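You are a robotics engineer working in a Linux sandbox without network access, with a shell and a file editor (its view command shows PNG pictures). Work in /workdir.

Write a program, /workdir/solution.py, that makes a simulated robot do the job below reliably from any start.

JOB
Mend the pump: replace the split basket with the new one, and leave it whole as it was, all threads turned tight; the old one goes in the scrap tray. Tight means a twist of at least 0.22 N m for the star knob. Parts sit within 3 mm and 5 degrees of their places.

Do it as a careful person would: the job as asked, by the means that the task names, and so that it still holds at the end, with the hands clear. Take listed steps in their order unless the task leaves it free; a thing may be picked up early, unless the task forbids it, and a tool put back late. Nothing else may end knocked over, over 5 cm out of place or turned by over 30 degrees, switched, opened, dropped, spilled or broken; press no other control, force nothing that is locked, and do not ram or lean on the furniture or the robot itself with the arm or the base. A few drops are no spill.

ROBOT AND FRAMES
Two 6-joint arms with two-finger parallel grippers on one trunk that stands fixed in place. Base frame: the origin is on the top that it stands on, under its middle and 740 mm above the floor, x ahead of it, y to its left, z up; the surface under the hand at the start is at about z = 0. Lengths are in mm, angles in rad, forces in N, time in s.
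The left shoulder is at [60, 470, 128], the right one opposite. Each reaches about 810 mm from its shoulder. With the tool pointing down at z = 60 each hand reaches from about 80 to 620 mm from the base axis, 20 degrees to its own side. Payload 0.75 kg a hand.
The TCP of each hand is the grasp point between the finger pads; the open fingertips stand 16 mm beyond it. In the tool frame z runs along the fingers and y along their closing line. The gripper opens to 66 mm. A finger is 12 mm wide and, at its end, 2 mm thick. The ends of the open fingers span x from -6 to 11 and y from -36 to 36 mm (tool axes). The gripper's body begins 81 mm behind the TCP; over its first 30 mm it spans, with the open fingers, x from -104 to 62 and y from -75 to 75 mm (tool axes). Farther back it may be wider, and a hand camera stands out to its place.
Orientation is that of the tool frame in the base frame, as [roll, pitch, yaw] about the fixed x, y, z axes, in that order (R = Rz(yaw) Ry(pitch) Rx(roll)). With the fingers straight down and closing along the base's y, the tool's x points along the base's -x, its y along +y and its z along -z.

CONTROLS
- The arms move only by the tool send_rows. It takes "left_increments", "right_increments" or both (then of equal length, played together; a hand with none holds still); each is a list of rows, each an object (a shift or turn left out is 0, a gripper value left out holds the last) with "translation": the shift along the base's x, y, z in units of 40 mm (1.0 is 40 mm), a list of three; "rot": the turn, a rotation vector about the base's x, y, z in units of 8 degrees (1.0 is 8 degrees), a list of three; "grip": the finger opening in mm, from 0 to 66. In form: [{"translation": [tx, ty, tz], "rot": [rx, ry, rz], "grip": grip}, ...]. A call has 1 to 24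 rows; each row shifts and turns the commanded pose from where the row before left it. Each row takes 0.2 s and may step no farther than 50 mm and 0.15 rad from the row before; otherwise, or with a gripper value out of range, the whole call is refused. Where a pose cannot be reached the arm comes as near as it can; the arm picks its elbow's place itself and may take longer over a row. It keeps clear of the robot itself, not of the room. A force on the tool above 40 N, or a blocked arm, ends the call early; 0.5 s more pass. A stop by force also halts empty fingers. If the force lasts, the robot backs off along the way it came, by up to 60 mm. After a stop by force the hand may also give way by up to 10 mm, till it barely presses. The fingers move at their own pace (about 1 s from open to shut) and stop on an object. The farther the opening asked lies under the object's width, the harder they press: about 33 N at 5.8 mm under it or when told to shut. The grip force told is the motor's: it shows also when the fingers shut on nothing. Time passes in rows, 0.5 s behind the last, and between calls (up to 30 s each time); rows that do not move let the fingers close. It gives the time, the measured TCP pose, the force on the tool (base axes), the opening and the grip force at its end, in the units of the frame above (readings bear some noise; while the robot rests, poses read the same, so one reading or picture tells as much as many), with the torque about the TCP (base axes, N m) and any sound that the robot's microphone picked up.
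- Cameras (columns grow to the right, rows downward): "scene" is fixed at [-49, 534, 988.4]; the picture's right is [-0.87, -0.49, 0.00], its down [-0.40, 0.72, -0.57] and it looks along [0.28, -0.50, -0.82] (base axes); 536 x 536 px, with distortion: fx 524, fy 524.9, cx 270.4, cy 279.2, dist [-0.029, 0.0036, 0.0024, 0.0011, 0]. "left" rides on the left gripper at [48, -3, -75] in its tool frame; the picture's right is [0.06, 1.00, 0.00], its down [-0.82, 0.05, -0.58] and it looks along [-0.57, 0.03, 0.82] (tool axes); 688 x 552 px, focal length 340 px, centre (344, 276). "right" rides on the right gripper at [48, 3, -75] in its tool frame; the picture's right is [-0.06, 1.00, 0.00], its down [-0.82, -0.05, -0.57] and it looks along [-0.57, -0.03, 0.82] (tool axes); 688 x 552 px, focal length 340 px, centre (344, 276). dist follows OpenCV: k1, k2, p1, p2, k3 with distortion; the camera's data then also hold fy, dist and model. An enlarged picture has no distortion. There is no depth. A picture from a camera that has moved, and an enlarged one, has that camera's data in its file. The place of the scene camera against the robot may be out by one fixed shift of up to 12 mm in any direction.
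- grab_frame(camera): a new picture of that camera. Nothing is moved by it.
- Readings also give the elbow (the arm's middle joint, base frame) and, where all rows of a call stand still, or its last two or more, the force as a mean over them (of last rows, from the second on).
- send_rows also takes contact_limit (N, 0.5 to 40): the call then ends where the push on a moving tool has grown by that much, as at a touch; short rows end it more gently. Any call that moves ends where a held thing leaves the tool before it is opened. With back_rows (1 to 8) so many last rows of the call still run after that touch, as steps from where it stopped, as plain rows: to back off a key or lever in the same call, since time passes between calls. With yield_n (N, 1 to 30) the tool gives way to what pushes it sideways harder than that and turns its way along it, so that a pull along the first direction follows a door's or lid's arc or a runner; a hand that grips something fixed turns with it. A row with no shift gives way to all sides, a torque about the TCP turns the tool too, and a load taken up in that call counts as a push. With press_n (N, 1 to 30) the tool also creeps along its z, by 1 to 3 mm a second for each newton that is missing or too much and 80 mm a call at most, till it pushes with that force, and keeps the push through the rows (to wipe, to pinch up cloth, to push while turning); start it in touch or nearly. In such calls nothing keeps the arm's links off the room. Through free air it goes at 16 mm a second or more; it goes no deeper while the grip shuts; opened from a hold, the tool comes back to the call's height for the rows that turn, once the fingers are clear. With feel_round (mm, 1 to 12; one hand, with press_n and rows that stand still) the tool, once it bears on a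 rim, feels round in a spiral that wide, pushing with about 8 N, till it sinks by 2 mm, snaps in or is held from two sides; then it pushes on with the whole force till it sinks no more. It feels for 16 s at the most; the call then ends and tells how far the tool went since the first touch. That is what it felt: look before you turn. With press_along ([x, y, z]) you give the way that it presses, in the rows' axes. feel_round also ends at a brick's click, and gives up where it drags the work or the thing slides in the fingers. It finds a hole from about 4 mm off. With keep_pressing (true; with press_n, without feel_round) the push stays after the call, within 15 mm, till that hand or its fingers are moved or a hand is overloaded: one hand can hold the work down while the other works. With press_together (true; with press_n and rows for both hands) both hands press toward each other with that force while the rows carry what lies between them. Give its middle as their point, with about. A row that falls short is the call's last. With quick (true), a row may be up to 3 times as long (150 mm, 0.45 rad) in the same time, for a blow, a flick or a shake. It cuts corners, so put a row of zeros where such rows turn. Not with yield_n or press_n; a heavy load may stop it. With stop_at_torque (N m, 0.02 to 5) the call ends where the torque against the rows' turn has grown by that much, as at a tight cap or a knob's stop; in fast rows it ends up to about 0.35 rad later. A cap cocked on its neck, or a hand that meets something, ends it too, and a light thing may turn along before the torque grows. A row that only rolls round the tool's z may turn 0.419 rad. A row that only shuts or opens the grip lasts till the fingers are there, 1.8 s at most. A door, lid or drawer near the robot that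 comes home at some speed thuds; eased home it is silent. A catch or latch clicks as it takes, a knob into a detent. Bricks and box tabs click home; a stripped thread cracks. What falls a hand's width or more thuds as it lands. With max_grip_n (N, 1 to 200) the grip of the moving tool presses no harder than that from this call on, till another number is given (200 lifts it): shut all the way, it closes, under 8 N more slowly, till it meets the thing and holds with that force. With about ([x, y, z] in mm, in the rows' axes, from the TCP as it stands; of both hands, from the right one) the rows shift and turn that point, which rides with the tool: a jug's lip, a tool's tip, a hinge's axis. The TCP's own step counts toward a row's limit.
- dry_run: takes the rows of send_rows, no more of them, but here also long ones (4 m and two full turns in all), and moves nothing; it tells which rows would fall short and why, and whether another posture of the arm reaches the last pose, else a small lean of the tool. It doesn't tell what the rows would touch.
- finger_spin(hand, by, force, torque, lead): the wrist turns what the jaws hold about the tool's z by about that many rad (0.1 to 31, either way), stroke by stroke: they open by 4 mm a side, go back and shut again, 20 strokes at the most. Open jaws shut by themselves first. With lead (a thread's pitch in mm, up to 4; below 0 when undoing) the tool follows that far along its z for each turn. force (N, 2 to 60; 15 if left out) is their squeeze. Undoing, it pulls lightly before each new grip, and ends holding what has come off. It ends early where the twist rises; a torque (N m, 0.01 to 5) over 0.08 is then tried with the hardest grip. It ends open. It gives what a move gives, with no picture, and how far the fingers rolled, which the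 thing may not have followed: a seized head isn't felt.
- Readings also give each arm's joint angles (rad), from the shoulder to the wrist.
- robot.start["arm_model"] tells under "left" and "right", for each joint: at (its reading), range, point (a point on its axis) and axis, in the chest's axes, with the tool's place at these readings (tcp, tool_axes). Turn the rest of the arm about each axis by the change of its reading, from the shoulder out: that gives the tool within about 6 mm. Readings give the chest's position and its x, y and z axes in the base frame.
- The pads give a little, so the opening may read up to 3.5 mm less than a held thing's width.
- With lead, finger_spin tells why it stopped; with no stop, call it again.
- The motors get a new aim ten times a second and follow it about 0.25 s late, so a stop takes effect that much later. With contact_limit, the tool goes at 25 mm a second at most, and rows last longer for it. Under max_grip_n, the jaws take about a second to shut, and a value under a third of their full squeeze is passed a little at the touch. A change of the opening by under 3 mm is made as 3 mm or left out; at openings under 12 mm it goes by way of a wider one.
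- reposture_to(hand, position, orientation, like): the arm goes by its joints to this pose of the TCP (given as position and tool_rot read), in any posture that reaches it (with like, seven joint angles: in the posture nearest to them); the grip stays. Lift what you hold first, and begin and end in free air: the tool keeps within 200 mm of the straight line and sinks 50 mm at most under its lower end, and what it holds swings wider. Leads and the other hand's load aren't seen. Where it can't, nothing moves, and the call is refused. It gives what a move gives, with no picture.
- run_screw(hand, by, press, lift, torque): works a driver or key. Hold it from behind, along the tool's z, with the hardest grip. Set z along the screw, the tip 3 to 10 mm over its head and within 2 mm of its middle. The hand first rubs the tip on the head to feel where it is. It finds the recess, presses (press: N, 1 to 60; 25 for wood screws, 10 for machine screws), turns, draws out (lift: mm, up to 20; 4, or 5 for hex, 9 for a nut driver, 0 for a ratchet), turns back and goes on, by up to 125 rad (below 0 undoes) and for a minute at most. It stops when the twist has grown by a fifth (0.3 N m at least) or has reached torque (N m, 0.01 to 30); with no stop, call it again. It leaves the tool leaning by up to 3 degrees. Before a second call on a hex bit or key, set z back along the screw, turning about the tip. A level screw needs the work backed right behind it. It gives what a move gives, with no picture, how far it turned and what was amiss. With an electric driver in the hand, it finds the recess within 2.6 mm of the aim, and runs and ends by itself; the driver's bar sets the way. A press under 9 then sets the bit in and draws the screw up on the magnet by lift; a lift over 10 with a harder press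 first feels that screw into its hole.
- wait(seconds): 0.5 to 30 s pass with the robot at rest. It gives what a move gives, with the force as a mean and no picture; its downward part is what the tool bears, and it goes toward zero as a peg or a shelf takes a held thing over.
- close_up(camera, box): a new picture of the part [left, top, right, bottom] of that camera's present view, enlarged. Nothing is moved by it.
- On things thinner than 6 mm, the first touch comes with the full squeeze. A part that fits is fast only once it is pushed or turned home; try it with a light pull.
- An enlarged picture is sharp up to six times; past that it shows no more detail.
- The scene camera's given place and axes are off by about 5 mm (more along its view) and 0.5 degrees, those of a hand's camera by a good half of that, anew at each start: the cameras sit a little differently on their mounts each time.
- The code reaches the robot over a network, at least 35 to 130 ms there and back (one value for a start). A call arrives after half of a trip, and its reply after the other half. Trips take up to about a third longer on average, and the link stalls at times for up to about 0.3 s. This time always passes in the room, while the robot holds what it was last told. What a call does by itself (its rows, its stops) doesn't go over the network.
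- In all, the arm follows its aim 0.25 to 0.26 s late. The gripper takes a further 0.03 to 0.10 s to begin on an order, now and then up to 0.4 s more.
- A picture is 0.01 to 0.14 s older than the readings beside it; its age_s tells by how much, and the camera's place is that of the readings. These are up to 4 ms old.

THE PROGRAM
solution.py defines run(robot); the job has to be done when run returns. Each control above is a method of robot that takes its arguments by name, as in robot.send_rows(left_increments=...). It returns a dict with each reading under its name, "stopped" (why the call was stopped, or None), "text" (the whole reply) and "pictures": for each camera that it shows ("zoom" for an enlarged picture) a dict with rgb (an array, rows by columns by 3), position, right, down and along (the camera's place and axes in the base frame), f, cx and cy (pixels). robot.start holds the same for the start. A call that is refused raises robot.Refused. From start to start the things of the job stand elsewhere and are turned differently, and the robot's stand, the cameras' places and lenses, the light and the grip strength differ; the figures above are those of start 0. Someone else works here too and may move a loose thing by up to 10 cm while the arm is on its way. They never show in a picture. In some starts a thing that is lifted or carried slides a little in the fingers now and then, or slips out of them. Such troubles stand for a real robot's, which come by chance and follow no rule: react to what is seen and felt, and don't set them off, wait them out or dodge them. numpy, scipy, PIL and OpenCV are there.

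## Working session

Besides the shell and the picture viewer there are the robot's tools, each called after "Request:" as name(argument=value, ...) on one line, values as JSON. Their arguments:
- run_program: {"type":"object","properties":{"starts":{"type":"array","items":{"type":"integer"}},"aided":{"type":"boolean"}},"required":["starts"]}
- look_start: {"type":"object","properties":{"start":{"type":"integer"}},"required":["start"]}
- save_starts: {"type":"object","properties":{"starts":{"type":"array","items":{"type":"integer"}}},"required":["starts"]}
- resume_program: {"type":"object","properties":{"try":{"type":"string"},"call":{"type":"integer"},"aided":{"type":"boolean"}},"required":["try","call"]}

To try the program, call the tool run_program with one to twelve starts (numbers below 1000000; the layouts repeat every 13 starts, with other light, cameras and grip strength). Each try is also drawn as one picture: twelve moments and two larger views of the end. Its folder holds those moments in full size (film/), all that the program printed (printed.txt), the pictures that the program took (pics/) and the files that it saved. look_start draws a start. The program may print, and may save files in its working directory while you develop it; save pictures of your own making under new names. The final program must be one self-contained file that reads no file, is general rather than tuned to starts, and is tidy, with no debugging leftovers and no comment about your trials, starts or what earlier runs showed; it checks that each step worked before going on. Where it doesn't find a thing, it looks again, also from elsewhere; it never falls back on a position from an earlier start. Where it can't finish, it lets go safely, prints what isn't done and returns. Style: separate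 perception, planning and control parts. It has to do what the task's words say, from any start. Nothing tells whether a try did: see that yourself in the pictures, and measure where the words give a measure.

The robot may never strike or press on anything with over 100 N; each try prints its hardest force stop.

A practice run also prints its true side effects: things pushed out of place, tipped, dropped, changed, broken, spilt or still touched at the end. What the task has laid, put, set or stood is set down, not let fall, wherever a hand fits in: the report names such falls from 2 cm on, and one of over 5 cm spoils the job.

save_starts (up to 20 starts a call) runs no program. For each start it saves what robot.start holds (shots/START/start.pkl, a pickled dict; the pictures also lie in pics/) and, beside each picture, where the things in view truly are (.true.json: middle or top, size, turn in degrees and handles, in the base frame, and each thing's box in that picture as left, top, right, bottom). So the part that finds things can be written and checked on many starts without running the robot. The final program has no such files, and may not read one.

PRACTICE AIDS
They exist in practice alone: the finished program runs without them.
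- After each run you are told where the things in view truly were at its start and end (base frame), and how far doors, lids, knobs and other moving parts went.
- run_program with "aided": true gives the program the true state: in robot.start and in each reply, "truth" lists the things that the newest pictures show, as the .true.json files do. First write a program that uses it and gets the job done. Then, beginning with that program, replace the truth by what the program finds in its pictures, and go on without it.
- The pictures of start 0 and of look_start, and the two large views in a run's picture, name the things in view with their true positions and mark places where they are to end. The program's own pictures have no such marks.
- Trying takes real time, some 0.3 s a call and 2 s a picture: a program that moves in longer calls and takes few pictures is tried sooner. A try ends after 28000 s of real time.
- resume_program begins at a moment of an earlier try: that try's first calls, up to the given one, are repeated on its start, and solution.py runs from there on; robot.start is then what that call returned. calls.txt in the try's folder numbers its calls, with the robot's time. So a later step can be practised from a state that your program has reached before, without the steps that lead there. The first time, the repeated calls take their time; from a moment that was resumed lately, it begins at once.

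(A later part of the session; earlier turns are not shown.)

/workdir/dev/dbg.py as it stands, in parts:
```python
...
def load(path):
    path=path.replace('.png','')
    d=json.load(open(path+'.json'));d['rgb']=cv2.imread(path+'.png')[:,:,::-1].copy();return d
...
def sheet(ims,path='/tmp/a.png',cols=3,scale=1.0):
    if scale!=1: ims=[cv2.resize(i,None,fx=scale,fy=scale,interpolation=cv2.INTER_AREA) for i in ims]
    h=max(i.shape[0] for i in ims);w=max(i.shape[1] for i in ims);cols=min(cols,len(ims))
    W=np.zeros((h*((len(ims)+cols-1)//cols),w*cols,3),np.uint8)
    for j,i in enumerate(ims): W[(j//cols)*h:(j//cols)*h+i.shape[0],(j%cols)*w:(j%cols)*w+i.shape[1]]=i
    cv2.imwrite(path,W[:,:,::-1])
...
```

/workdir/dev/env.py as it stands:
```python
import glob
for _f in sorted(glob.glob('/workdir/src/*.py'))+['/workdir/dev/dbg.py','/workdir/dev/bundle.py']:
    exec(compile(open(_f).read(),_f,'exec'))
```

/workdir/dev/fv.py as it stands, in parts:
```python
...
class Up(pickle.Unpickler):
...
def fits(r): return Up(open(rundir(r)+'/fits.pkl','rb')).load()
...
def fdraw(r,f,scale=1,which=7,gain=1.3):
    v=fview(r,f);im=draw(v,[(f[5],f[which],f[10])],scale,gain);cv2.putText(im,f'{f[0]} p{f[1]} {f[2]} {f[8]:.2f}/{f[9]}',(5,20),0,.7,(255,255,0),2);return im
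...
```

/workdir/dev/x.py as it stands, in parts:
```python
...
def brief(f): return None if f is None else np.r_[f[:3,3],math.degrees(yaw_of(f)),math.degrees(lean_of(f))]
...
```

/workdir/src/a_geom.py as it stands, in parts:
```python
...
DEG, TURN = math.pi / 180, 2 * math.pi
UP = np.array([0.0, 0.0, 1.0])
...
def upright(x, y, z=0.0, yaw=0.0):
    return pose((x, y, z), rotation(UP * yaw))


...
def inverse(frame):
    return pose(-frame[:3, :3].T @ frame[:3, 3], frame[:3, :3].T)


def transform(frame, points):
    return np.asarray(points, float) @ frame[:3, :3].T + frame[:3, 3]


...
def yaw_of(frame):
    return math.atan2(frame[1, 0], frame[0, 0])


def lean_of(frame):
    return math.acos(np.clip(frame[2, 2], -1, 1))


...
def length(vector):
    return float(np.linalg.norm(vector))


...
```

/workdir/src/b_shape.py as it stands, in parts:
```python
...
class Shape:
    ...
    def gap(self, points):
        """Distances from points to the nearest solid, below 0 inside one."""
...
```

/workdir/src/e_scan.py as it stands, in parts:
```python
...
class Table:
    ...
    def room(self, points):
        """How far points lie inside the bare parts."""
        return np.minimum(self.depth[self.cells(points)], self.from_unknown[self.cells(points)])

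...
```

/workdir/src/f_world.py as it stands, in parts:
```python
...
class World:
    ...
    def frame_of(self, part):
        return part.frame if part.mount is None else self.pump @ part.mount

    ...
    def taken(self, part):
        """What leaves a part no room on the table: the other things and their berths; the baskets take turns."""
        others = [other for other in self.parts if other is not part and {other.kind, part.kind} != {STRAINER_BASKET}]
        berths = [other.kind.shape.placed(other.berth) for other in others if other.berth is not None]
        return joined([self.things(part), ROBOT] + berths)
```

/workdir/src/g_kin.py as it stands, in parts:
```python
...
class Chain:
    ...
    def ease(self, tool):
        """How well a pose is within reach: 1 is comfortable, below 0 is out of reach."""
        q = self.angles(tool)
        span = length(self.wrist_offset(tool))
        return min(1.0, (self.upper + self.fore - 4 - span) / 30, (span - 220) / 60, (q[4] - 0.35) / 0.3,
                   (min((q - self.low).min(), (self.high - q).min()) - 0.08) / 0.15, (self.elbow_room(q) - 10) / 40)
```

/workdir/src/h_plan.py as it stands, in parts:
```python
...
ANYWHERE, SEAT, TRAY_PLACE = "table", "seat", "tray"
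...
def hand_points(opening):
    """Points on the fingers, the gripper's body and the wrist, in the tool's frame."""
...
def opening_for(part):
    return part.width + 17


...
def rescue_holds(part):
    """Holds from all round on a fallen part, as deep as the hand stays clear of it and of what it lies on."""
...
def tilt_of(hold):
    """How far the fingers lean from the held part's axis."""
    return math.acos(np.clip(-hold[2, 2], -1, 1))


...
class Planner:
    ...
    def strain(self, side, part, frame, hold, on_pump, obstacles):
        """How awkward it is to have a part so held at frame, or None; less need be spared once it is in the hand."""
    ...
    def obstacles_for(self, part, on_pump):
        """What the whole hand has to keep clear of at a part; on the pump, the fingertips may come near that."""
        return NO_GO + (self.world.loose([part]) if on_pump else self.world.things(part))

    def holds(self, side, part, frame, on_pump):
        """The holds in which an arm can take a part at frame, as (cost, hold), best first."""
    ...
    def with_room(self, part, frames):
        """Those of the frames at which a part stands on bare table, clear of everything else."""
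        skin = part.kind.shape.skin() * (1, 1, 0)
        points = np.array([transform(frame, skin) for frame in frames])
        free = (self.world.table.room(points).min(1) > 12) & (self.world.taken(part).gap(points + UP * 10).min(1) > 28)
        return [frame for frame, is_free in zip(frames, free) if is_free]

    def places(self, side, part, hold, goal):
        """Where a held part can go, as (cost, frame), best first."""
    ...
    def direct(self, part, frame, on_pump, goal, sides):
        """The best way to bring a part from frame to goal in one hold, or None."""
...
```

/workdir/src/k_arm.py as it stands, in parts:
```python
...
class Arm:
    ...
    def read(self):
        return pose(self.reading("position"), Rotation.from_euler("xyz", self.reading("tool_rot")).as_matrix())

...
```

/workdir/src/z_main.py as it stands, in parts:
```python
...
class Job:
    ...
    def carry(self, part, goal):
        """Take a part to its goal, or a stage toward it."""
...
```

View /workdir/runs/037_start145/film.png

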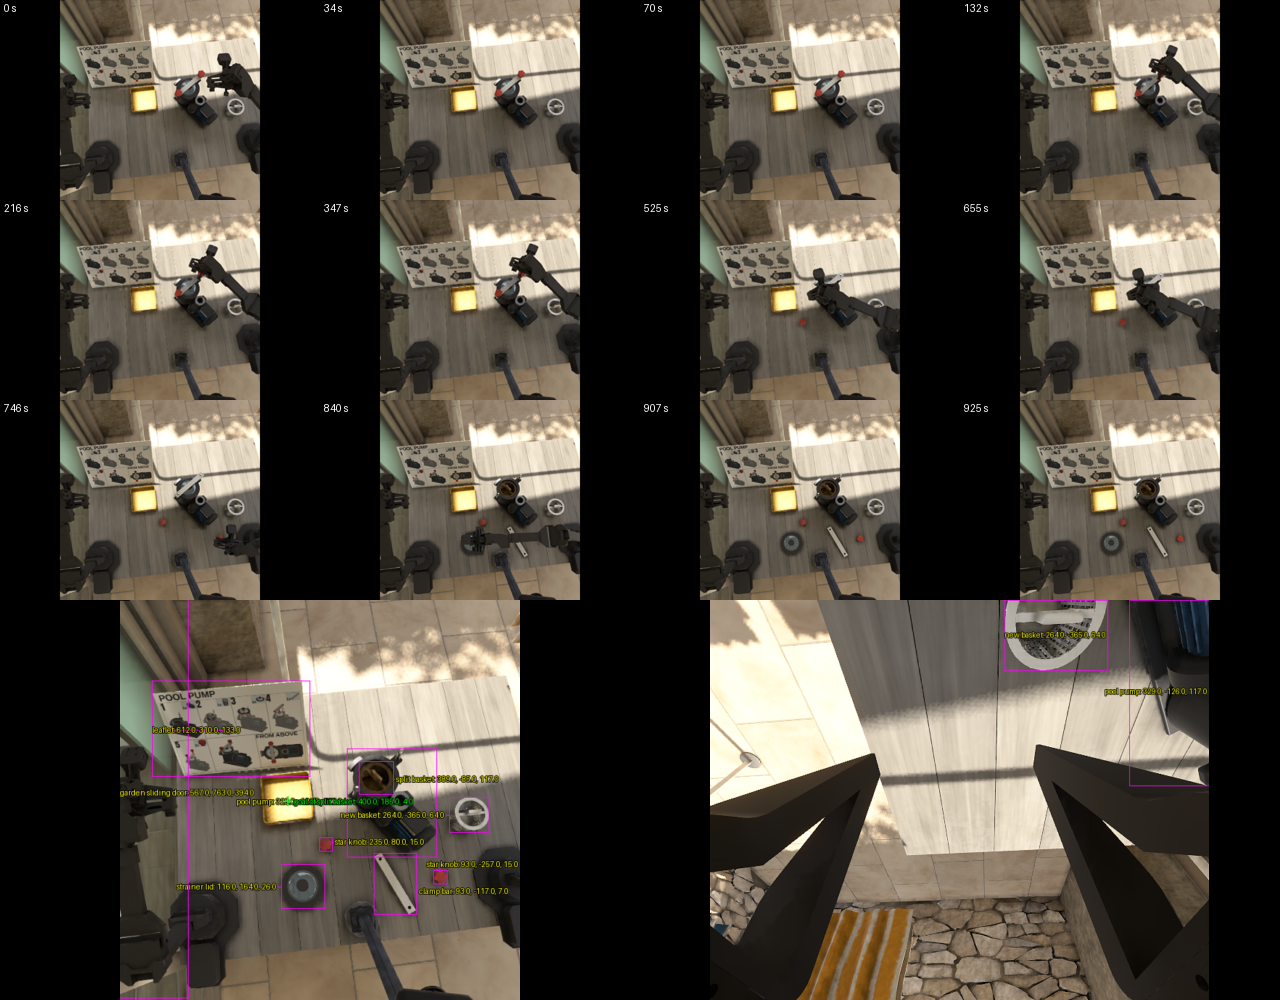

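```bash
cd /workdir && ls runs/037_start145/ck runs/037_start163/ck; grep -n "plan \|=====\|FOLLOWED\|WATCH\|!!" runs/037_start145/notes.txt | cut -c1-200; echo; sed -n '150,175p' dev/x.py; cat dev/ps4.py; cat src/f_world.py
```

```text
runs/037_start145/ck:
0036_star_knob_table.pkl
0160_star_knob_table.pkl
0271_clamp_bar_table.pkl
0299_strainer_lid_table.pkl
0329_split_basket_tray.pkl
0368_failed.pkl
0368_mishap.pkl
0369_end.pkl

runs/037_start163/ck:
0049_star_knob_table.pkl
0145_star_knob_table.pkl
0189_mishap.pkl
0228_failed.pkl
0228_mishap.pkl
0229_end.pkl
1:   1    WATCH star knob [341. -14. 237.] -> [ 436. -153.  237.] -146.0 0
37:  36  ===== star knob table t 59.1 real 71
38:  37    plan right tilt 10 cost 28 None
44:  39    plan right tilt 10 cost 28 None
87: 117        WATCH star knob [ 436. -153.  237.] -> [ 436. -154.  243.] 92.0 0
103: 143        WATCH star knob [ 436. -154.  243.] -> [ 439. -155.  269.] -112.0 0
112: 159      WATCH star knob [341. -14. 237.] -> [235.  80.  15.] -80.0 0
116: 160  ===== star knob table t 395.0 real 426
117: 161    plan right tilt 20 cost 49 None
123: 163    plan right tilt 20 cost 49 None
173: 226        WATCH star knob [341. -14. 237.] -> [342. -15. 243.] -63.0 0
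195: 255        WATCH star knob [342. -15. 243.] -> [343. -16. 268.] -129.0 0
204: 270      WATCH star knob [235.  80.  15.] -> [  93. -257.   15.] 158.0 0
208: 271  ===== clamp bar table t 745.4 real 766
209: 272    plan right tilt 24 cost 61 None
215: 274    plan right tilt 24 cost 61 None
234: 298      WATCH clamp bar [388. -84. 216.] -> [  93. -117.    7.] -157.0 0
238: 299  ===== strainer lid table t 791.9 real 807
239: 300    plan right tilt 24 cost 19 None
245: 302    plan right tilt 24 cost 20 None
264: 328      WATCH strainer lid [388. -84. 184.] -> [116. 164.  26.] -111.0 0
268: 329  ===== split basket tray t 839.9 real 849
316: 368     !! Failure plan no hand can bring the split basket to the tray

    with open(glob.glob(path)[0],'rb') as f: R.n,JOB[0]=Up(f).load()
    JOB[0].prepare=lambda:None;del JOB[0].prepare;Job.prepare=lambda s:None
    return JOB[0]
def whole(job):
    try: job.run()
    except (Failure,Mishap) as e: note('FAILED',repr(e));print('FAILED',e);checkpoint('failed')
    job.leave()
def run(robot):
    R=REC[0]=Rec(robot)
    try: main(R)
    except Exception as e:
        note(traceback.format_exc()[-1500:] if not isinstance(e,(Mishap,Failure)) else repr(e));print('EXC',repr(e))
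    finally:
        print('real %.0f'%(time.time()-T0),'steps left',len(JOB[0].steps) if JOB[0] else None)
        note('END t',R.t,'real %.0f'%(time.time()-T0));R.save();dump(FITS,'fits.pkl');dump(DRIVES,'drives.pkl');checkpoint('end')
# planner-only walk through the job: least leeway on each route
exec(open('/workdir/dev/fv.py').read().split("if __name__")[0])
import time
def walk(r):
    n,J=Up(open(sorted(glob.glob(rundir(r)+'/ck/*star_knob_table*'))[0],'rb')).load();W,P=J.world,J.planner;t0=time.time();out=[]
    print(r,int(r.split('start')[1])%13,'berths',P.keep_berths(),end=' ')
    at={s:P.rest_pose(s) for s in P.chains}
    def go(side,goal,pts):
        rt=P.route(side,at[side],goal,pts,W.things()+NO_GO);ch=P.chains[side]
        if rt is None: at[side]=goal;return 'X'
        qs=[ch.angles(p) for p in [at[side]]+rt];at[side]=goal
        m=min(P.gaps(side,q,transform(ch.tool(q),pts),NO_GO)[1] for a,b in zip(qs,qs[1:]) for q in np.linspace(a,b,15))
        return '%d'%m if m<10 else '.'
    for part,goal in J.steps:
        for _ in range(3):
            c=P.carry(part,goal)
            if c is None: out.append('NONE');break
            f,on=W.frame_of(part),part.mount is not None;s=''
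            for o in P.chains:
                if o!=c.side and length((at[o]-P.rest_pose(o))[:3,3])>1: s+='r'+go(o,P.rest_pose(o),hand_points(OPEN))+' '
            look=next(P.look_poses(c.side,f[:3,3]+UP*60,280),None)
            s+='L? ' if look is None else 'l'+go(c.side,look,hand_points(OPEN))+' '
            s+=go(c.side,backed(f@inverse(c.hold)),hand_points(opening_for(part)))
            part.frame=part.mount=None;at[c.side]=shifted(f@inverse(c.hold),UP*lift_for(part,on))
            dst=c.relay if c.relay is not None else P.places(c.side,part,c.hold,c.goal)[0][1]
            pts=np.vstack([hand_points(part.kind.width),transform(c.hold,part.kind.shape.skin())])
            s+=' '+go(c.side,shifted(dst@inverse(c.hold),UP*lift_for(part,c.goal==SEAT)),pts)
            at[c.side]=backed(dst@inverse(c.hold))
            if c.goal==SEAT: part.mount,part.berth=part.seat,None
            else: part.frame=dst
            out.append('%s%s c%d t%d %s'%(part.name[:2] if 'st' not in part.name[:2] else part.name.split()[1][:2],c.side[0].upper(),c.cost,tilt_of(c.hold)/DEG,s))
            if c.goal==goal:break
    print('%.0fs\n   '%(time.time()-t0),' | '.join(out),flush=True)
for r in sys.argv[1:]: walk(r)


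# =============================================================================
# Perception: what is where
# =============================================================================

ROBOT = (cylinder(55, 0, 80) + joined(cylinder(32, z, z + 80, (-0.3 * (z - 20), 0)) for z in range(80, 720, 80))
         + joined(cylinder(102, 0, 20, (x, y)) + cylinder(68, 0, 170, (x, y)) + box((-140, y - 45, 0), (0, y + 45, 75))
                  for x, y in SHOULDERS))
SIDES = box((-900, 690, -100), (900, 990, 990)) + box((-900, -990, -100), (900, -690, 990))     # where walls may stand
NO_GO = ROBOT + SIDES


class World:
    """The pump, the loose parts and the table, in the base frame."""

    def __init__(self):
        self.pump = None
        self.table = Table()
        self.knobs = [Part("star knob", STAR_KNOB, upright(0, y, KNOB_Z)) for y in (STUD_Y, -STUD_Y)]
        self.bar = Part("clamp bar", CLAMP_BAR, upright(0, 0, BAR_Z, TURN / 4))
        self.lid = Part("strainer lid", STRAINER_LID, upright(0, 0, LID_Z))
        self.old = Part("split basket", STRAINER_BASKET, upright(0, 0, BASKET_Z))
        self.new = Part("new basket", STRAINER_BASKET, self.old.seat)
        self.tray = Part("scrap tray", SCRAP_TRAY)
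        self.parts = self.knobs + [self.bar, self.lid, self.old, self.new, self.tray]
        for part in self.knobs + [self.bar, self.lid, self.old]:
            part.mount = part.seat

    def frame_of(self, part):
        return part.frame if part.mount is None else self.pump @ part.mount

    def standing(self):
        """The parts that stand upright off the pump."""
        return [part for part in self.parts if part.frame is not None and not part.fallen]

    def twins(self, part):
        """The frames of the other parts that look like a part."""
        frames = [self.frame_of(other) for other in self.parts if other.kind is part.kind and other is not part]
        return [frame for frame in frames if frame is not None]

    def landing_areas(self, part, centre, half):
        """Where a part may have fallen, up to half mm from centre: on the table, on or in the pot, or on its seat."""
        pot, seat = self.pump[:3, 3], part.seat[2, 3]
        levels = {RIM_Z + 6, min(RIM_Z + 6, seat + 58), seat} if length((centre - pot)[:2]) < half + 110 else ()
        return [(centre * (1, 1, 0), half)] + [(pot + UP * z, 110) for z in levels]

    def could_rest(self, part, frame):
        """Whether a part could lie still at frame: in the pot, against another thing, or on the table alone."""
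        points = transform(frame, part.kind.whole.skin(8))
        gap = (self.things(part) + ROBOT).gap(points).min()
        if gap < 12:
            return gap > -16 or length((transform(frame, part.kind.middle) - self.pump[:3, 3])[:2]) < 54
        askew = min(abs(lean_of(frame) / DEG - lean) for lean in part.kind.leans)
        return abs(points[:, 2].min()) < 16 and askew < (15 if part.kind is STAR_KNOB else 7)

    def note_landing(self, part, frame):
        """Take in that a part is at frame, on its seat or not; a knob on its stud can only be level."""
        mount = inverse(self.pump) @ frame
        part.frame, part.mount = frame, None
        part.cramped = self.things(part).gap(transform(frame, part.kind.shape.skin())).min() < 12
        if length((mount - part.seat)[:2, 3]) < 12 and mount[2, 3] > part.seat[2, 3] - 12 and lean_of(mount) < 18 * DEG:
            level = upright(*part.seat[:2, 3], mount[2, 3], yaw_of(mount))
            part.frame, part.mount = None, level if part.kind is STAR_KNOB else mount

    def pump_shape(self, but=None):
        """The pump with the parts that show on it, in its own frame."""
        shut = self.lid.mount is not None
        shown = [part for part in self.parts if part.mount is not None and part is not but
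                 and not (shut and part.kind is STRAINER_BASKET)]
        return joined([PUMP] + [OPEN_POT] * (not shut) + [part.kind.shape.placed(part.mount) for part in shown])

    def loose(self, but=()):
        """The things that stand on the table."""
        return joined(part.kind.shape.placed(part.frame)
                      for part in self.parts if part.frame is not None and part not in but)

    def things(self, *but):
        """Everything that stands about, but for the given parts."""
        pump = [] if self.pump is None else [self.pump_shape(but[0] if but else None).placed(self.pump)]
        return joined(pump + [self.loose(but)])

    def taken(self, part):
        """What leaves a part no room on the table: the other things and their berths; the baskets take turns."""
        others = [other for other in self.parts if other is not part and {other.kind, part.kind} != {STRAINER_BASKET}]
        berths = [other.kind.shape.placed(other.berth) for other in others if other.berth is not None]
        return joined([self.things(part), ROBOT] + berths)
```

```bash
cd /workdir && awk '$1>=172 && $1<=194' runs/037_start163/notes.txt | cut -c1-200; python3 /tmp/us.py 037 2>&1 | tail -12
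```

```text
 173      settled p [ 169.7 -131.1  255.1] [-0.4 -0.3  1.9  0.5 -0.2  0.2] F [0.3, -1.2, -1.5] tw 0.01 w 56.1 0.1
 174      stroke -2.60 -> 5.18 False z228.2 p [ 169.9 -130.7  255.3] [-0.2  0.1  1.1  0.6 -0.4 -0. ] F [0.8, -0.2, 4.9] tw -0.04 w 38.2 7.0
 176      settled p [ 169.6 -130.6  253.4] [-0.5  0.2 -0.7 -0.1 -0.1 -0. ] F [0.1, -0.2, 0.5] tw 0.01 w 55.2 0.1
 177        WATCH star knob [ 169. -131.  237.] -> [ 169. -131.  244.] -63.0 0
 177      stroke -2.60 -> 5.19 False z229.2 p [ 169.7 -130.6  253.9] [-0.4  0.2 -1.3 -0.  -0.2  0. ] F [0.0, 0.6, 0.9] tw -0.04 w 38.0 8.3
 179       fit part 0.94/83 [-0.  -0.1 -0.5  0.   0.  -3.5] pic 40
 179      star knob believed [ 170.  -130.9  242.6  -64.8    0. ] true [([169.0, -131.0, 244.0], -63.0, 0), ([253.0, 104.0, 15.0], -96.0, 0)]
 179      pump true [([278.0, -112.0, 117.0], -39.0, 0)]
 180      settled p [ 169.9 -130.5  255.4] [-0.2  0.4  0.2  0.  -0.1  0.2] F [0.6, 2.7, 2.4] tw 0.02 w 55.0 0.1
 181      stroke -2.60 -> 5.18 False z230.2 p [ 169.9 -130.6  255.8] [-0.2  0.3 -0.4  0.1 -0.4  0. ] F [1.1, 1.1, 4.1] tw -0.03 w 38.0 8.9
 183      settled p [ 170.3 -130.6  255.4] [ 0.2  0.3 -0.9  0.2 -0.   0.1] F [-0.1, 0.3, -0.1] tw 0.01 w 55.0 0.1
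 184      stroke 0.00 -> 2.23 False z230.5 p [ 170.4 -130.5  255.4] [ 0.3  0.3 -1.1  0.2 -0.2  0. ] F [-0.6, 0.6, -1.0] tw 0.02 w 38.2 8.4
 185       clasp p [ 170.3 -130.5  255.5]  F [-0.5, -0.2, 1.0] tw 0.01 w 38.6 4.5
 186        WATCH star knob [ 169. -131.  244.] -> [ 169. -132.  271.] 2.0 0
 187      comes_off True p [ 169.9 -130.8  282. ]  F [0.4, 1.1, 1.4] tw -0.00 w 37.8 29.8
 188      fit part 0.95/57 [ 0.   0.4 -0.4 -0.1  0.3  0.7] pic 41
 188     held star knob [ 169.8 -130.8  270.1    0.4    0.6] true [([169.0, -132.0, 271.0], 2.0, 0), ([253.0, 104.0, 15.0], -96.0, 0)] hold [ 0.2  0.2 25.4]
 189         REPLY send_rows ['heard: thud', 'stopped in row 6 (right hand): the held thing left the tool; the commanded pose is now the measured one']
 189      !! Mishap send stopped in row 6 (right hand): the held thing left the tool; the commanded pose is now the measured one
 189   # EMPTY HAND
 194     WATCH star knob [ 169. -131.  237.] -> [ 175. -150.   20.] -108.0 90
 194   # TRACK star knob
 194    # SEARCH star knob
fail []
ok [38.1, 38.1, 38.1, 38.1, 38.2, 38.3, 38.5, 38.5]
dz 8 -0.1875 0.20271593425283568 -0.5 0.1
```

```bash
cd /workdir; sed -n 1,40p dev/fv.py; cat > /tmp/p145.py <<'E'
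exec(open('/workdir/dev/fv.py').read().split("if __name__")[0])
for ck in ('0036*','0329*','0368_failed*'):
    n,J=Up(open(glob.glob('/workdir/runs/037_start145/ck/'+ck)[0],'rb')).load();W,P=J.world,J.planner
    print(ck,'pump',brief(W.pump),'tray',brief(W.tray.frame),'old',brief(W.old.mount),'berth',brief(W.old.berth))
    f=W.frame_of(W.old)
    for side in P.chains:
        H=P.holds(side,W.old,f,True)
        print(' ',side,len(H),[(round(c),round(tilt_of(h)/DEG),len(P.places(side,W.old,h,TRAY_PLACE))) for c,h in H[:10]])
        print('   from tray',P.direct(W.old,W.tray.frame,False,TRAY_PLACE,[side]) is not None)
    c=P.carry(W.old,TRAY_PLACE);print('  carry',None if c is None else (c.cost,c.side,tilt_of(c.hold)/DEG,brief(c.relay)))
E
python3 /tmp/p145.py; cat src/c_parts.py
```

```text
exec(open('/workdir/dev/env.py').read())
import sys
G=globals()
class Up(pickle.Unpickler):
    def persistent_load(s,k): return None if k=='@robot' else G[k]
def rundir(r): return sorted(glob.glob(f'/workdir/runs/*{r}*'))[-1] if not str(r).startswith('/') else r
def fits(r): return Up(open(rundir(r)+'/fits.pkl','rb')).load()
def ckpt(r,pat): return Up(open(sorted(glob.glob(rundir(r)+'/ck/*'+pat+'*'))[-1],'rb')).load()
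def pics(r): return [p for p in sorted(glob.glob(rundir(r)+'/pics/*.png')) if not os.path.basename(p).startswith('000')]
def fview(r,f):
    v=View(load(pics(r)[f[1]-1]),f[3]);v.cover*=1-np.unpackbits(f[4])[:v.cover.size].reshape(v.cover.shape);return v
def fdraw(r,f,scale=1,which=7,gain=1.3):
    v=fview(r,f);im=draw(v,[(f[5],f[which],f[10])],scale,gain);cv2.putText(im,f'{f[0]} p{f[1]} {f[2]} {f[8]:.2f}/{f[9]}',(5,20),0,.7,(255,255,0),2);return im
if __name__=='__main__':
    r=sys.argv[1];F=fits(r);want=[int(a) for a in sys.argv[2:]]
    sheet([fdraw(r,f) for f in F if f[1] in want],cols=3,scale=1 if len(want)<3 else .75)


# =============================================================================
# Perception: the parts.  Each frame lies in the middle of the part's underside;
# the pump's lies on the table under the strainer pot, x toward the motor.
# =============================================================================

STUD_Y, STUD_TOP, RIM_Z = 84.0, 233.6, 165.0
BASKET_Z, LID_Z, BAR_Z, KNOB_Z = 53.0, 158.0, 209.0, 223.0
TRAY_FLOOR, TRAY_RIM, TAB_LENGTH = 4.0, 35.0, 40.0
PITCH, THREAD = 1.25, 7.5   # of the studs; a knob comes free that far over its seat


def star(z, cue):
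    def outline(a):
        return (18.43 + 1.52 * np.cos(6 * a))[:, None] * np.c_[np.cos(a), np.sin(a), np.zeros(len(a))]
    angle = (np.arange(60) + 0.5) * math.pi / 30
    tangent = outline(angle + 1e-3) - outline(angle - 1e-3)
    tangent /= np.linalg.norm(tangent, axis=1)[:, None]
    return curve(outline(angle) + UP * z, tangent, np.cross(tangent, UP), cue)


def stud(y):
    return (cylinder(6.5, 170, 208.7, (0, y), ANY) + ring(6.5, 208.7, ANY, 12, (0, y))
            + cylinder(4, 208.7, STUD_TOP - 1, (0, y), ANY) + ring(3.1, STUD_TOP, ANY, 10, (0, y)))


KNOB = star(26.9, ANY) + star(15.1, RED) + cylinder(18, 14, 27.5) + cylinder(10.7, 0, 13, cue=RED)
BAR = (rectangle(100, 13, 14, ANY, 5) + box((-100, -13, 0), (100, 13, 14))
       + joined(ring(4.8, 14, ANY, 12, (s * STUD_Y, 0), hole=True) for s in (-1, 1)))
LID = (ring(65.9, 13.4, ANY, 72) + ring(47.9, 13.4, ANY, 48) + cylinder(66, 6, 13.4) + cylinder(52, 0, 6)
       + cylinder(42, 13, 29) + cylinder(17.6, 32, 51, cue=ANY) + ring(17.6, 51, ANY, 24))
BASKET = (ring(51, 100, ANY, 60) + ring(39.7, 100, BRIGHT, 48, hole=True) + rectangle(19.7, 4.6, 126, ANY, 3, 2)
          + joined(line((s * 22, t * 4.1, 99.5), (s * 38, t * 4.1, 99.5), (0, t, 0), BRIGHT, 2.5)
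                   for s in (-1, 1) for t in (-1, 1))
          + box((-20, -4.6, 97), (20, 4.6, 126)) + cylinder(51, 96, 99.5) + cylinder(41, 0, 96))
TRAY_WALL = box((70, -74.5, 0), (74.5, 74.5, 25)) + box((72, -79, 25), (79, 79, TRAY_RIM))
TRAY = (rectangle(80, 80, TRAY_RIM, YELLOW, 7, 10) + rectangle(74.5, 74.5, 1, YELLOW, 7, 10)
        + box((-74.5, -74.5, 0), (74.5, 74.5, TRAY_FLOOR))
        + joined(TRAY_WALL.placed(upright(0, 0, 0, side * TURN / 4)) for side in range(4)))
PUMP = (ring(27, 174.4, BRIGHT, 36, (97.9, 0)) + ring(16.7, 174.4, BRIGHT, 24, (97.9, 0), hole=True)
        + stud(STUD_Y) + stud(-STUD_Y) + cylinder(27, 140, 174, (97.9, 0)) + cylinder(67, 0, RIM_Z, bore=54)
        + box((-12, 66, 145), (12, 96, RIM_Z)) + box((-12, -96, 145), (12, -66, RIM_Z))
        + box((-90, -28, 60), (-60, 28, 135)) + box((60, -72, 0), (130, 72, 150)) + box((130, -62, 0), (236, 62, 160)))
OPEN_POT = ring(67, RIM_Z, ANY, 72)

# With the sides that show once a part has fallen over
WHOLE_KNOB = (KNOB + star(26.9, RED) + ring(10.7, 0, RED, 30) + ring(4.2, 0, BRIGHT, 24, hole=True)
              + cylinder(18.5, 15, 27, cue=RED))
WHOLE_BASKET = (Shape(BASKET.edges, boxes=BASKET.boxes) + cylinder(51, 96, 99.5)
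                + ring(51, 96, ANY, 60) + ring(34.5, 0, ANY, 48)
                + joined(cylinder(35.2 + z / 10, z, z + 12, cue=ANY) for z in range(0, 96, 12))
                + joined(line((s * 20, t * 4.6, 102), (s * 20, t * 4.6, 124), (s, t, 0), ANY, 2)
                         for s in (-1, 1) for t in (-1, 1)))


@dataclass(frozen=True, eq=False)
class Kind:
    """What a loose part looks like and how it is held."""
    shape: Shape
    period: float          # the turn after which it looks the same; 0 for a round one
    handle: float = 0.0    # the height on it at which the pads take it
    depth: float = 0.0     # the tool's z there
    width: float = 0.0     # the opening that the fingers read on it
    flat: bool = False     # whether it can only be taken across its y
    weight: float = 0.5    # N
    entry: float = 0.0     # how far over its place on the pump its close fit begins
    play: float = 0.0      # how far it may be off sideways there
    support: float = 0.55  # the least share of its edges that a true fit finds
    proof: float = 0.7     # the share that a chance match hardly finds
    whole: Shape = None    # what it looks like when it does not stand upright
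    leans: tuple = ()      # the angles, in degrees, at which it may lie on a level top
    props: tuple = ()      # more angles at which to look for it, propped on other things

    @property
    def middle(self):
        return UP * self.shape.edges[:, 2].max() / 2

    def resting(self, lean):
        """Its frame when it leans by so much on a level top, with its middle over the origin."""
        axes = turn_y(lean * DEG)
        return pose(-(axes @ self.middle) * (1, 1, 0) - UP * (self.whole.skin(8) @ axes[2]).min(), axes)


STAR_KNOB = Kind(KNOB, TURN / 6, handle=21, depth=5, width=38.5, weight=0.2, entry=3.1, play=1.0,
                 proof=0.62, whole=WHOLE_KNOB, leans=(0, 57, 90, 180))
CLAMP_BAR = Kind(BAR, math.pi, handle=8.5, depth=11, width=25.6, flat=True, weight=2.0, entry=24.6, play=1.0,
                 support=0.75, proof=0.88, whole=BAR, leans=(0,), props=(12,))
STRAINER_LID = Kind(LID, 0.0, handle=43.5, depth=8, width=35, weight=1.5, entry=7.0, play=1.5,
                    support=0.65, proof=0.84, whole=LID, leans=(0,), props=(20, 40))
STRAINER_BASKET = Kind(BASKET, math.pi, handle=115, depth=5, width=8.5, flat=True, entry=16.0, play=2.0,
                       whole=WHOLE_BASKET, leans=(0, 82), props=(36, 62))
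SCRAP_TRAY = Kind(TRAY, TURN / 4)


@dataclass(eq=False)
class Part:
    name: str
    kind: Kind
    seat: np.ndarray = None     # where it belongs, in the pump's frame
    mount: np.ndarray = None    # where it is in the pump's frame, while it is on the pump
    frame: np.ndarray = None    # where it stands or lies, while it is neither on the pump nor held
    berth: np.ndarray = None    # the place on the table that is kept for it
    trail: np.ndarray = None    # the point at which it was last known to be
    tight: bool = False         # whether it has been tightened, for a knob
    cramped: bool = False       # whether it stands too near other things

    @property
    def fallen(self):
        """Whether it lies somewhere, rather than stands free on the table or in the tray."""
        return self.frame is not None and (self.cramped or lean_of(self.frame) > DEG or self.frame[2, 3] > TRAY_FLOOR)

    @property
    def rolls(self):
        """Whether it is a fallen basket, which turns in the fingers till they have its tab flat or by its ends."""
        return self.fallen and self.kind is STRAINER_BASKET and lean_of(self.frame) > 30 * DEG

    @property
    def flat(self):
        return self.kind.flat and not self.rolls

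    @property
    def width(self):
        """The most that the fingers may read on it."""
        return TAB_LENGTH if self.rolls else self.kind.widthTraceback (most recent call last):
  File "/tmp/p145.py", line 4, in <module>
    print(ck,'pump',brief(W.pump),'tray',brief(W.tray.frame),'old',brief(W.old.mount),'berth',brief(W.old.berth))
                    ^^^^^
NameError: name 'brief' is not defined
```

```bash
cd /workdir && cat >> dev/fv.py <<'E'
E
grep -n "def brief" dev/*.py; sed -i '1a def brief(f): return None if f is None else np.round(np.r_[f[:3,3],math.degrees(yaw_of(f)),math.degrees(lean_of(f))],1)' /tmp/p145.py; python3 /tmp/p145.py; cat src/g_kin.py
```

```text
dev/x.py:45:def brief(f): return None if f is None else np.r_[f[:3,3],math.degrees(yaw_of(f)),math.degrees(lean_of(f))]
0036* pump [ 392.5  -82.5    0.  -144.4    0. ] tray [403.1 187.7   0.    1.4   0. ] old [ 0.  0. 53.  0.  0.] berth [160.   0.   0.   0.   0.]
  left 0 []
   from tray True
  right 4 [(29, 24, 0), (31, 28, 0), (35, 20, 0), (36, 32, 0)]
   from tray False
  carry (np.float64(66.9338956972276), 'right', 24.000000000000004, array([140.,   0.,   0.,   0.,   0.]))
0329* pump [ 393.6  -84.2    0.  -144.6    0. ] tray [403.1 187.7   0.    1.4   0. ] old [ 0.  0. 53.  0.  0.] berth [160.   0.   0.   0.   0.]
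  left 0 []
   from tray True
  right 4 [(29, 24, 0), (31, 28, 0), (34, 20, 0), (38, 32, 0)]
   from tray False
  carry None
0368_failed* pump [ 393.4  -83.9    0.  -144.6    0. ] tray [401.8 187.3   0.    1.4   0. ] old [ 0.  0. 53.  0.  0.] berth [160.   0.   0.   0.   0.]
  left 0 []
   from tray True
  right 4 [(29, 24, 0), (31, 28, 0), (34, 20, 0), (37, 32, 0)]
   from tray False
  carry None


# =============================================================================
# Planning: what an arm can reach
# =============================================================================

DOWN = np.diag([-1.0, 1.0, -1.0])
OPEN = 66.0
ARM_RADIUS = 40.0


def pointing(heading, tilt):
    """Tool axes with the fingers leaning from straight down toward heading, closing across it."""
    return turn_z(heading) @ turn_y(-tilt) @ DOWN


class Chain:
    """One arm's links.  Angles: waist, shoulder, elbow bend, forearm roll, wrist bend, wrist roll."""

    def __init__(self, start, side):
        model = start["arm_model"][side]
        points = np.array(model["point"]) + start["chest position"]
        tcp = np.array(model["tcp"]) + start["chest position"]
        self.shoulder = points[1]
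        self.upper, self.fore, self.hand = (length(points[3] - points[1]), length(points[5] - points[3]),
                                            length(tcp - points[5]))
        used = [0, 1, 3, 4, 5, 6]
        zero = self.angles(pose(tcp, Rotation.from_matrix(np.array(model["tool_axes"]).T).as_matrix()))
        zero = (zero - np.array(model["at"])[used]) * [0, 1, 1, 0, 1, 0]
        self.low, self.high = np.array(model["range"])[used].T + zero
        self.crook = zero[1]    # the upper arm runs this far behind the line to the elbow, and then turns a corner

    def wrist_offset(self, tool):
        return tool[:3, 3] - self.hand * tool[:3, 2] - self.shoulder

    def angles(self, tool):
        offset = self.wrist_offset(tool)
        span = min(length(offset), self.upper + self.fore - 1.2)
        bend = math.acos(max(-1.0, (span ** 2 - self.upper ** 2 - self.fore ** 2) / (2 * self.upper * self.fore)))
        shoulder = (math.atan2(math.hypot(offset[0], offset[1]), offset[2])
                    - math.atan2(self.fore * math.sin(bend), self.upper + self.fore * math.cos(bend)))
        rest = (turn_z(bearing(offset)) @ turn_y(shoulder + bend)).T @ tool[:3, :3]
        return np.array([bearing(offset), shoulder, bend, math.atan2(rest[1, 2], rest[0, 2]),
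                         math.acos(np.clip(rest[2, 2], -1, 1)), math.atan2(rest[2, 1], -rest[2, 0])])

    def links(self, q):
        """Joint axes, points on them, and the tool's pose."""
        waist = turn_z(q[0])
        fore = waist @ turn_y(q[1] + q[2])
        rolled = fore @ turn_z(q[3])
        axes = rolled @ turn_y(q[4]) @ turn_z(q[5])
        elbow = self.shoulder + self.upper * (waist @ turn_y(q[1]))[:, 2]
        wrist = elbow + self.fore * fore[:, 2]
        return (np.array([UP, waist[:, 1], waist[:, 1], fore[:, 2], rolled[:, 1], axes[:, 2]]),
                np.array([self.shoulder, self.shoulder, elbow, wrist, wrist, wrist]),
                pose(wrist + self.hand * axes[:, 2], axes))

    def tool(self, q):
        return self.links(q)[2]

    def forearm(self, q):
        """Points on the forearm's middle line."""
        return np.linspace(*self.links(q)[1][2:4], 7)

    def middle_line(self, q):
        """Points along the whole arm, from the shoulder to the wrist."""
        corner = self.shoulder + self.upper * (turn_z(q[0]) @ turn_y(q[1] - self.crook))[:, 2]
        return np.vstack([np.linspace(self.shoulder, corner, 7), self.forearm(q)])

    def jacobian(self, q):
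        axes, points, tool = self.links(q)
        return np.vstack([np.cross(axes, tool[:3, 3] - points).T, axes.T])

    def allowed(self, q):
        """The nearest angles that are safely inside the joints' ranges."""
        return np.clip(q, np.maximum(self.low + 0.015, [-4, -4, 0.12, -4, -4, -4]), self.high - 0.015)

    def burden(self, q):
        """A measure of the torque that the arm's own weight puts on each joint."""
        axes, points, tool = self.links(q)
        masses = (points[1:4] + [points[2], points[3], tool[:3, 3]]) / 2
        levers = [(masses[first:] - point).sum(0) for first, point in zip((3, 0, 1, 2, 2, 3), points)]
        return (np.cross(levers, -UP) * axes).sum(1)

    def elbow_room(self, q):
        """How much farther the elbow may swing out beside or behind the shoulder, where a wall may stand."""
        x, y = self.upper * math.sin(q[1]) * turn_z(q[0])[:2, 0]
        return min(110 - y * np.sign(self.shoulder[1]), 160 + x)

    def ease(self, tool):
        """How well a pose is within reach: 1 is comfortable, below 0 is out of reach."""
        q = self.angles(tool)
        span = length(self.wrist_offset(tool))
        return min(1.0, (self.upper + self.fore - 4 - span) / 30, (span - 220) / 60, (q[4] - 0.35) / 0.3,
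                   (min((q - self.low).min(), (self.high - q).min()) - 0.08) / 0.15, (self.elbow_room(q) - 10) / 40)
```

```bash
cd /workdir && cat > /tmp/p145.py <<'E'
exec(open('/workdir/dev/fv.py').read().split("if __name__")[0])
def brief(f): return None if f is None else np.round(np.r_[f[:3,3],math.degrees(yaw_of(f)),math.degrees(lean_of(f))],1)
for ck in ('0036*','0329*'):
    n,J=Up(open(glob.glob('/workdir/runs/037_start145/ck/'+ck)[0],'rb')).load();W,P=J.world,J.planner
    print(ck,[(p.name,brief(p.berth),brief(p.frame)) for p in W.parts])
    f=W.frame_of(W.old);part=W.old
    holds=P.holds('right',part,f,True)[:8];ob=P.obstacles_for(part,False)
    sh=[P.chains[s].shoulder for s in ('right','left')]
    spots=sorted(P.spots('right',part),key=lambda s: s[0] / 4 + max(length(s[1] - p) for p in sh) / 10)
    print(len(spots),[tuple(s[1][:2].astype(int).tolist()) for s in spots[:40]])
    for spot in [np.array([160.,0,0]),np.array([140.,0,0])]:
        fr=[upright(*spot,t*DEG) for t in range(0,360,30)]
        print(spot,'room',W.table.room(spot[None]),'taken',W.taken(part).gap(spot[None]+UP*10),len(P.with_room(part,fr)))
        for place in fr[:6]:
            st=[P.strain('right',part,place,h,False,ob) for c,h in holds]
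            on=P.direct(part,place,False,TRAY_PLACE,['left'])
            print('   ',round(yaw_of(place)/DEG),[None if s is None else round(s) for s in st],None if on is None else round(on.cost))
E
python3 /tmp/p145.py; grep -n "class Table" -A90 src/e_scan.py
```

```text
0036* [('star knob', array([ 240. ,   80. ,    0. , -112.5,    0. ]), None), ('star knob', array([ 100. , -260. ,    0. ,  146.7,    0. ]), None), ('clamp bar', array([ 100. , -120. ,    0. , -156.5,    0. ]), None), ('strainer lid', array([ 120. ,  160. ,    0. , -109.2,    0. ]), None), ('split basket', array([160.,   0.,   0.,   0.,   0.]), None), ('new basket', None, array([ 266.8, -359.4,    0. ,   89.5,    0. ])), ('scrap tray', None, array([403.1, 187.7,   0. ,   1.4,   0. ]))]
4 [(140, 0), (440, -240), (300, -500), (320, -560)]
[160.   0.   0.] room [100.] taken [73.21] 0
    0 [8, 9, 8, 9] 22
    30 [16, None, 13, None] 21
    60 [None, None, None, None] 20
    90 [None, None, None, None] 18
    120 [None, None, 15, None] 19
    150 [8, 9, 8, 9] 20
[140.   0.   0.] room [80.] taken [81.13] 12
    0 [8, 9, 8, 9] 22
    30 [13, 18, 10, None] 21
    60 [None, None, None, None] 20
    90 [None, None, None, None] 18
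    120 [None, None, 14, None] 19
    150 [8, 9, 8, 18] 20
0329* [('star knob', array([ 240. ,   80. ,    0. , -112.5,    0. ]), array([240.8,  80.5,   0. , -78.8,   0. ])), ('star knob', array([ 100. , -260. ,    0. ,  146.7,    0. ]), array([ 100. , -259.7,    0. ,  161.1,    0. ])), ('clamp bar', array([ 100. , -120. ,    0. , -156.5,    0. ]), array([ 100.3, -118.5,    0. , -156.3,    0. ])), ('strainer lid', array([ 120. ,  160. ,    0. , -109.2,    0. ]), array([ 119.7,  161.8,    0. , -109.5,    0. ])), ('split basket', array([160.,   0.,   0.,   0.,   0.]), None), ('new basket', None, array([ 266.8, -359.4,    0. ,   89.5,    0. ])), ('scrap tray', None, array([403.1, 187.7,   0. ,   1.4,   0. ]))]
3 [(440, -240), (300, -500), (320, -560)]
[160.   0.   0.] room [100.] taken [71.45] 0
    0 [8, 9, 8, 9] 22
    30 [16, None, 13, None] 21
    60 [None, None, None, None] 20
    90 [None, None, None, None] 18
    120 [None, None, 15, None] 19
    150 [8, 9, 8, 9] 20
[140.   0.   0.] room [80.] taken [79.47] 12
    0 [8, 9, 8, 9] 22
    30 [13, 18, 10, None] 21
    60 [None, None, None, None] 20
    90 [None, None, None, None] 18
    120 [None, None, 14, None] 19
    150 [8, 9, 8, 18] 20
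154:class Table:
155-    """A map of the table top that has been seen to be bare, and of the wide areas in which anything may stand."""
156-
157-    CENTRE, HALF, STEP = (200.0, 0.0), 640, 4.0
158-    TALLEST = 275.0     # of the things that may stand there
159-
160-    def __init__(self):
161-        self.grid = level_grid(self.CENTRE, self.HALF, self.STEP, 0.0)
162-        self.bare = np.zeros(self.grid.shape[:2], bool)
163-        self.votes, self.depth = np.zeros(self.bare.shape), np.zeros(self.bare.shape)
164-        self.from_unknown = np.full(self.bare.shape, -1e3)
165-
166-    def depths(self, area):
167-        return cv2.distanceTransform(area.astype(np.uint8), cv2.DIST_L2, 5) * self.STEP
168-
169-    def observe(self, view, weight, known, things):
170-        """Add the even surface under, round and between the known things on the table, unless things hide it."""
171-        seen = view.shows(self.grid) & (np.linalg.norm(self.grid - view.eye, axis=-1) < 1.9 * view.eye[2])
172-        seen[seen] = ~things.hides(view.eye, self.grid[seen], -8.0)
173-        rgb = cv2.medianBlur(view.sample(view.rgb, view.project(self.grid)[0]), 5)
174-        red, green, blue = cv2.split(np.log(cv2.GaussianBlur(rgb.astype(np.float32), (0, 0), 1.0) + 15))
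175-        colour = np.stack([(red + green + blue) / 3, 4 * (red - green), 4 * (green - blue)], -1)
176-        even = seen & (np.linalg.norm(np.gradient(colour, axis=(0, 1)), axis=(0, -1)) < 0.055)
177-        feet = np.vstack([known.skin()[:, :2], SHOULDERS])
178-        sure = self.bare | ((self.grid[..., :2] > feet.min(0)) & (self.grid[..., :2] < feet.max(0))).all(-1)
179-        beside = known.gap(self.grid + UP)
180-        near, bare = sure | (beside < 60), beside < 0
181-        for sample in self.patches(even, sure, 500):
182-            unlike = np.linalg.norm(colour - np.median(colour[sample & sure], axis=0), axis=-1)
183-            bare |= np.any([bare] + self.patches(even & (unlike < 0.45), near & (unlike < 0.25), 30), axis=0)
184-        self.votes += np.where(bare, 1.0, np.where(even, -0.25, -0.7) * seen) * weight
185-        self.bare = cv2.morphologyEx((self.votes > 0).astype(np.uint8), cv2.MORPH_CLOSE, np.ones((5, 5))) > 0
186-        self.bare[[0, -1]] = self.bare[:, [0, -1]] = False
187-        self.depth = self.depths(self.bare)
188-        free = things.gap(self.grid + UP * 10) > 10
189-        unknown = free & (self.depths(self.depths(self.bare | ~free) <= 45) > 45)   # bare strips may be part of a thing
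190-        unknown &= self.depths(self.depths(unknown) < 60) < 85                      # small patches are shade or grain
191-        self.from_unknown = self.depths(~unknown) - self.depths(unknown)
192-
193-    @staticmethod
194-    def patches(area, seeds, least):
195-        """The connected parts of an area that hold at least so many of the seeds."""
196-        solid = cv2.morphologyEx(area.astype(np.uint8), cv2.MORPH_OPEN, np.ones((5, 5)))
197-        labels = cv2.connectedComponents(solid, connectivity=4)[1]
198-        return [labels == label for label in np.flatnonzero(np.bincount(labels[seeds]) >= least) if label > 0]
199-
200-    def rule_out(self, point):
201-        """Take a place that has turned out to be of no use off the map."""
202-        self.bare &= np.linalg.norm((self.grid - point)[..., :2], axis=-1) > 45
203-        self.depth = self.depths(self.bare)
204-
205-    def cells(self, points):
206-        index = np.round((points[..., :2] - self.grid[0, 0, :2]) / self.STEP).astype(int).clip(0, len(self.depth) - 1)
207-        return index[..., 1], index[..., 0]
208-
209-    def room(self, points):
210-        """How far points lie inside the bare parts."""
211-        return np.minimum(self.depth[self.cells(points)], self.from_unknown[self.cells(points)])
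212-
213-    def clearance(self, points):
214-        """How far points lie beside or over whatever may stand in the unknown areas."""
215-        return np.maximum(self.from_unknown[self.cells(points)], points[..., 2] - self.TALLEST)
```

```bash
cd /workdir && ls runs/037_start163/pics | sed -n '44,50p'; cat > /tmp/p163.py <<'E'
exec(open('/workdir/dev/fv.py').read().split("if __name__")[0])
def brief(f): return None if f is None else np.round(np.r_[f[:3,3],math.degrees(yaw_of(f)),math.degrees(lean_of(f))],1)
n,J=Up(open(glob.glob('/workdir/runs/037_start163/ck/0228_failed*')[0],'rb')).load();W,P=J.world,J.planner
part=W.knobs[1] if W.knobs[1].fallen else W.knobs[0]
print(brief(part.frame),part.frame[:3,2],part.cramped,brief(W.pump))
H=list(rescue_holds(part));print(len(H))
ob=P.obstacles_for(part,False);rows=[]
for side in P.chains:
  ch=P.chains[side]
  for h in H:
    t=part.frame@inverse(h);hand=hand_points(opening_for(part));pts=transform(t,hand);tips=hand[:,2]>=-30
    rows.append((side,round(ch.ease(t),2),round(ob.gap(pts[~tips]).min()),round(ob.gap(pts[tips]).min()),np.round(t[:3,2],2),np.round(t[:3,1],2)))
rows.sort(key=lambda r:-min(r[2],r[3]+10))
for r in [r for r in rows if r[1]>0][:8]:print(r)
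F=fits('037_start163');sheet([fdraw('037_start163',f) for f in F if f[1]==43][:2],cols=2,scale=1)
E
python3 /tmp/p163.py; grep -n "def sheet" -A8 dev/dbg.py | head -12
```

```text
052_scene.png
053_left.json
053_left.png
055_scene.json
055_scene.png
056_right.json
056_right.png
[ 169.9 -132.9    4.8 -103.4   53.2] [ 0.21 -0.77  0.6 ] True [225.  -66.7   0.  -40.6   0. ]
49
('right', 0.12, -8, -10, array([-0.03,  0.64, -0.77]), array([0.76, 0.52, 0.4 ]))
('right', 0.12, -10, -11, array([-0.21,  0.77, -0.6 ]), array([-0.96, -0.26,  0.  ]))
('right', np.float64(0.59), -13, -20, array([ 0.32,  0.24, -0.92]), array([0.76, 0.52, 0.4 ]))
('right', np.float64(0.59), -15, -23, array([ 0.32,  0.24, -0.92]), array([-0.76, -0.52, -0.4 ]))
('right', 0.32, -16, -8, array([-0.19,  0.68, -0.7 ]), array([0.96, 0.26, 0.  ]))
('right', np.float64(0.29), -16, -23, array([ 0.4 ,  0.13, -0.91]), array([0.76, 0.52, 0.4 ]))
('right', 0.32, -16, -11, array([-0.19,  0.68, -0.7 ]), array([-0.96, -0.26,  0.  ]))
('right', 1.0, -18, -26, array([ 0.4 ,  0.13, -0.91]), array([-0.76, -0.52, -0.4 ]))
18:def sheet(ims,path='/tmp/a.png',cols=3,scale=1.0):
19-    if scale!=1: ims=[cv2.resize(i,None,fx=scale,fy=scale,interpolation=cv2.INTER_AREA) for i in ims]
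20-    h=max(i.shape[0] for i in ims);w=max(i.shape[1] for i in ims);cols=min(cols,len(ims))
21-    W=np.zeros((h*((len(ims)+cols-1)//cols),w*cols,3),np.uint8)
22-    for j,i in enumerate(ims): W[(j//cols)*h:(j//cols)*h+i.shape[0],(j%cols)*w:(j%cols)*w+i.shape[1]]=i
23-    cv2.imwrite(path,W[:,:,::-1])
24-def truth(s,name=None):
25-    T=json.load(open(f'/workdir/shots/{s}/pics/000_scene.true.json'));T=T if isinstance(T,list) else T['things']
26-    if name is None: return T
```

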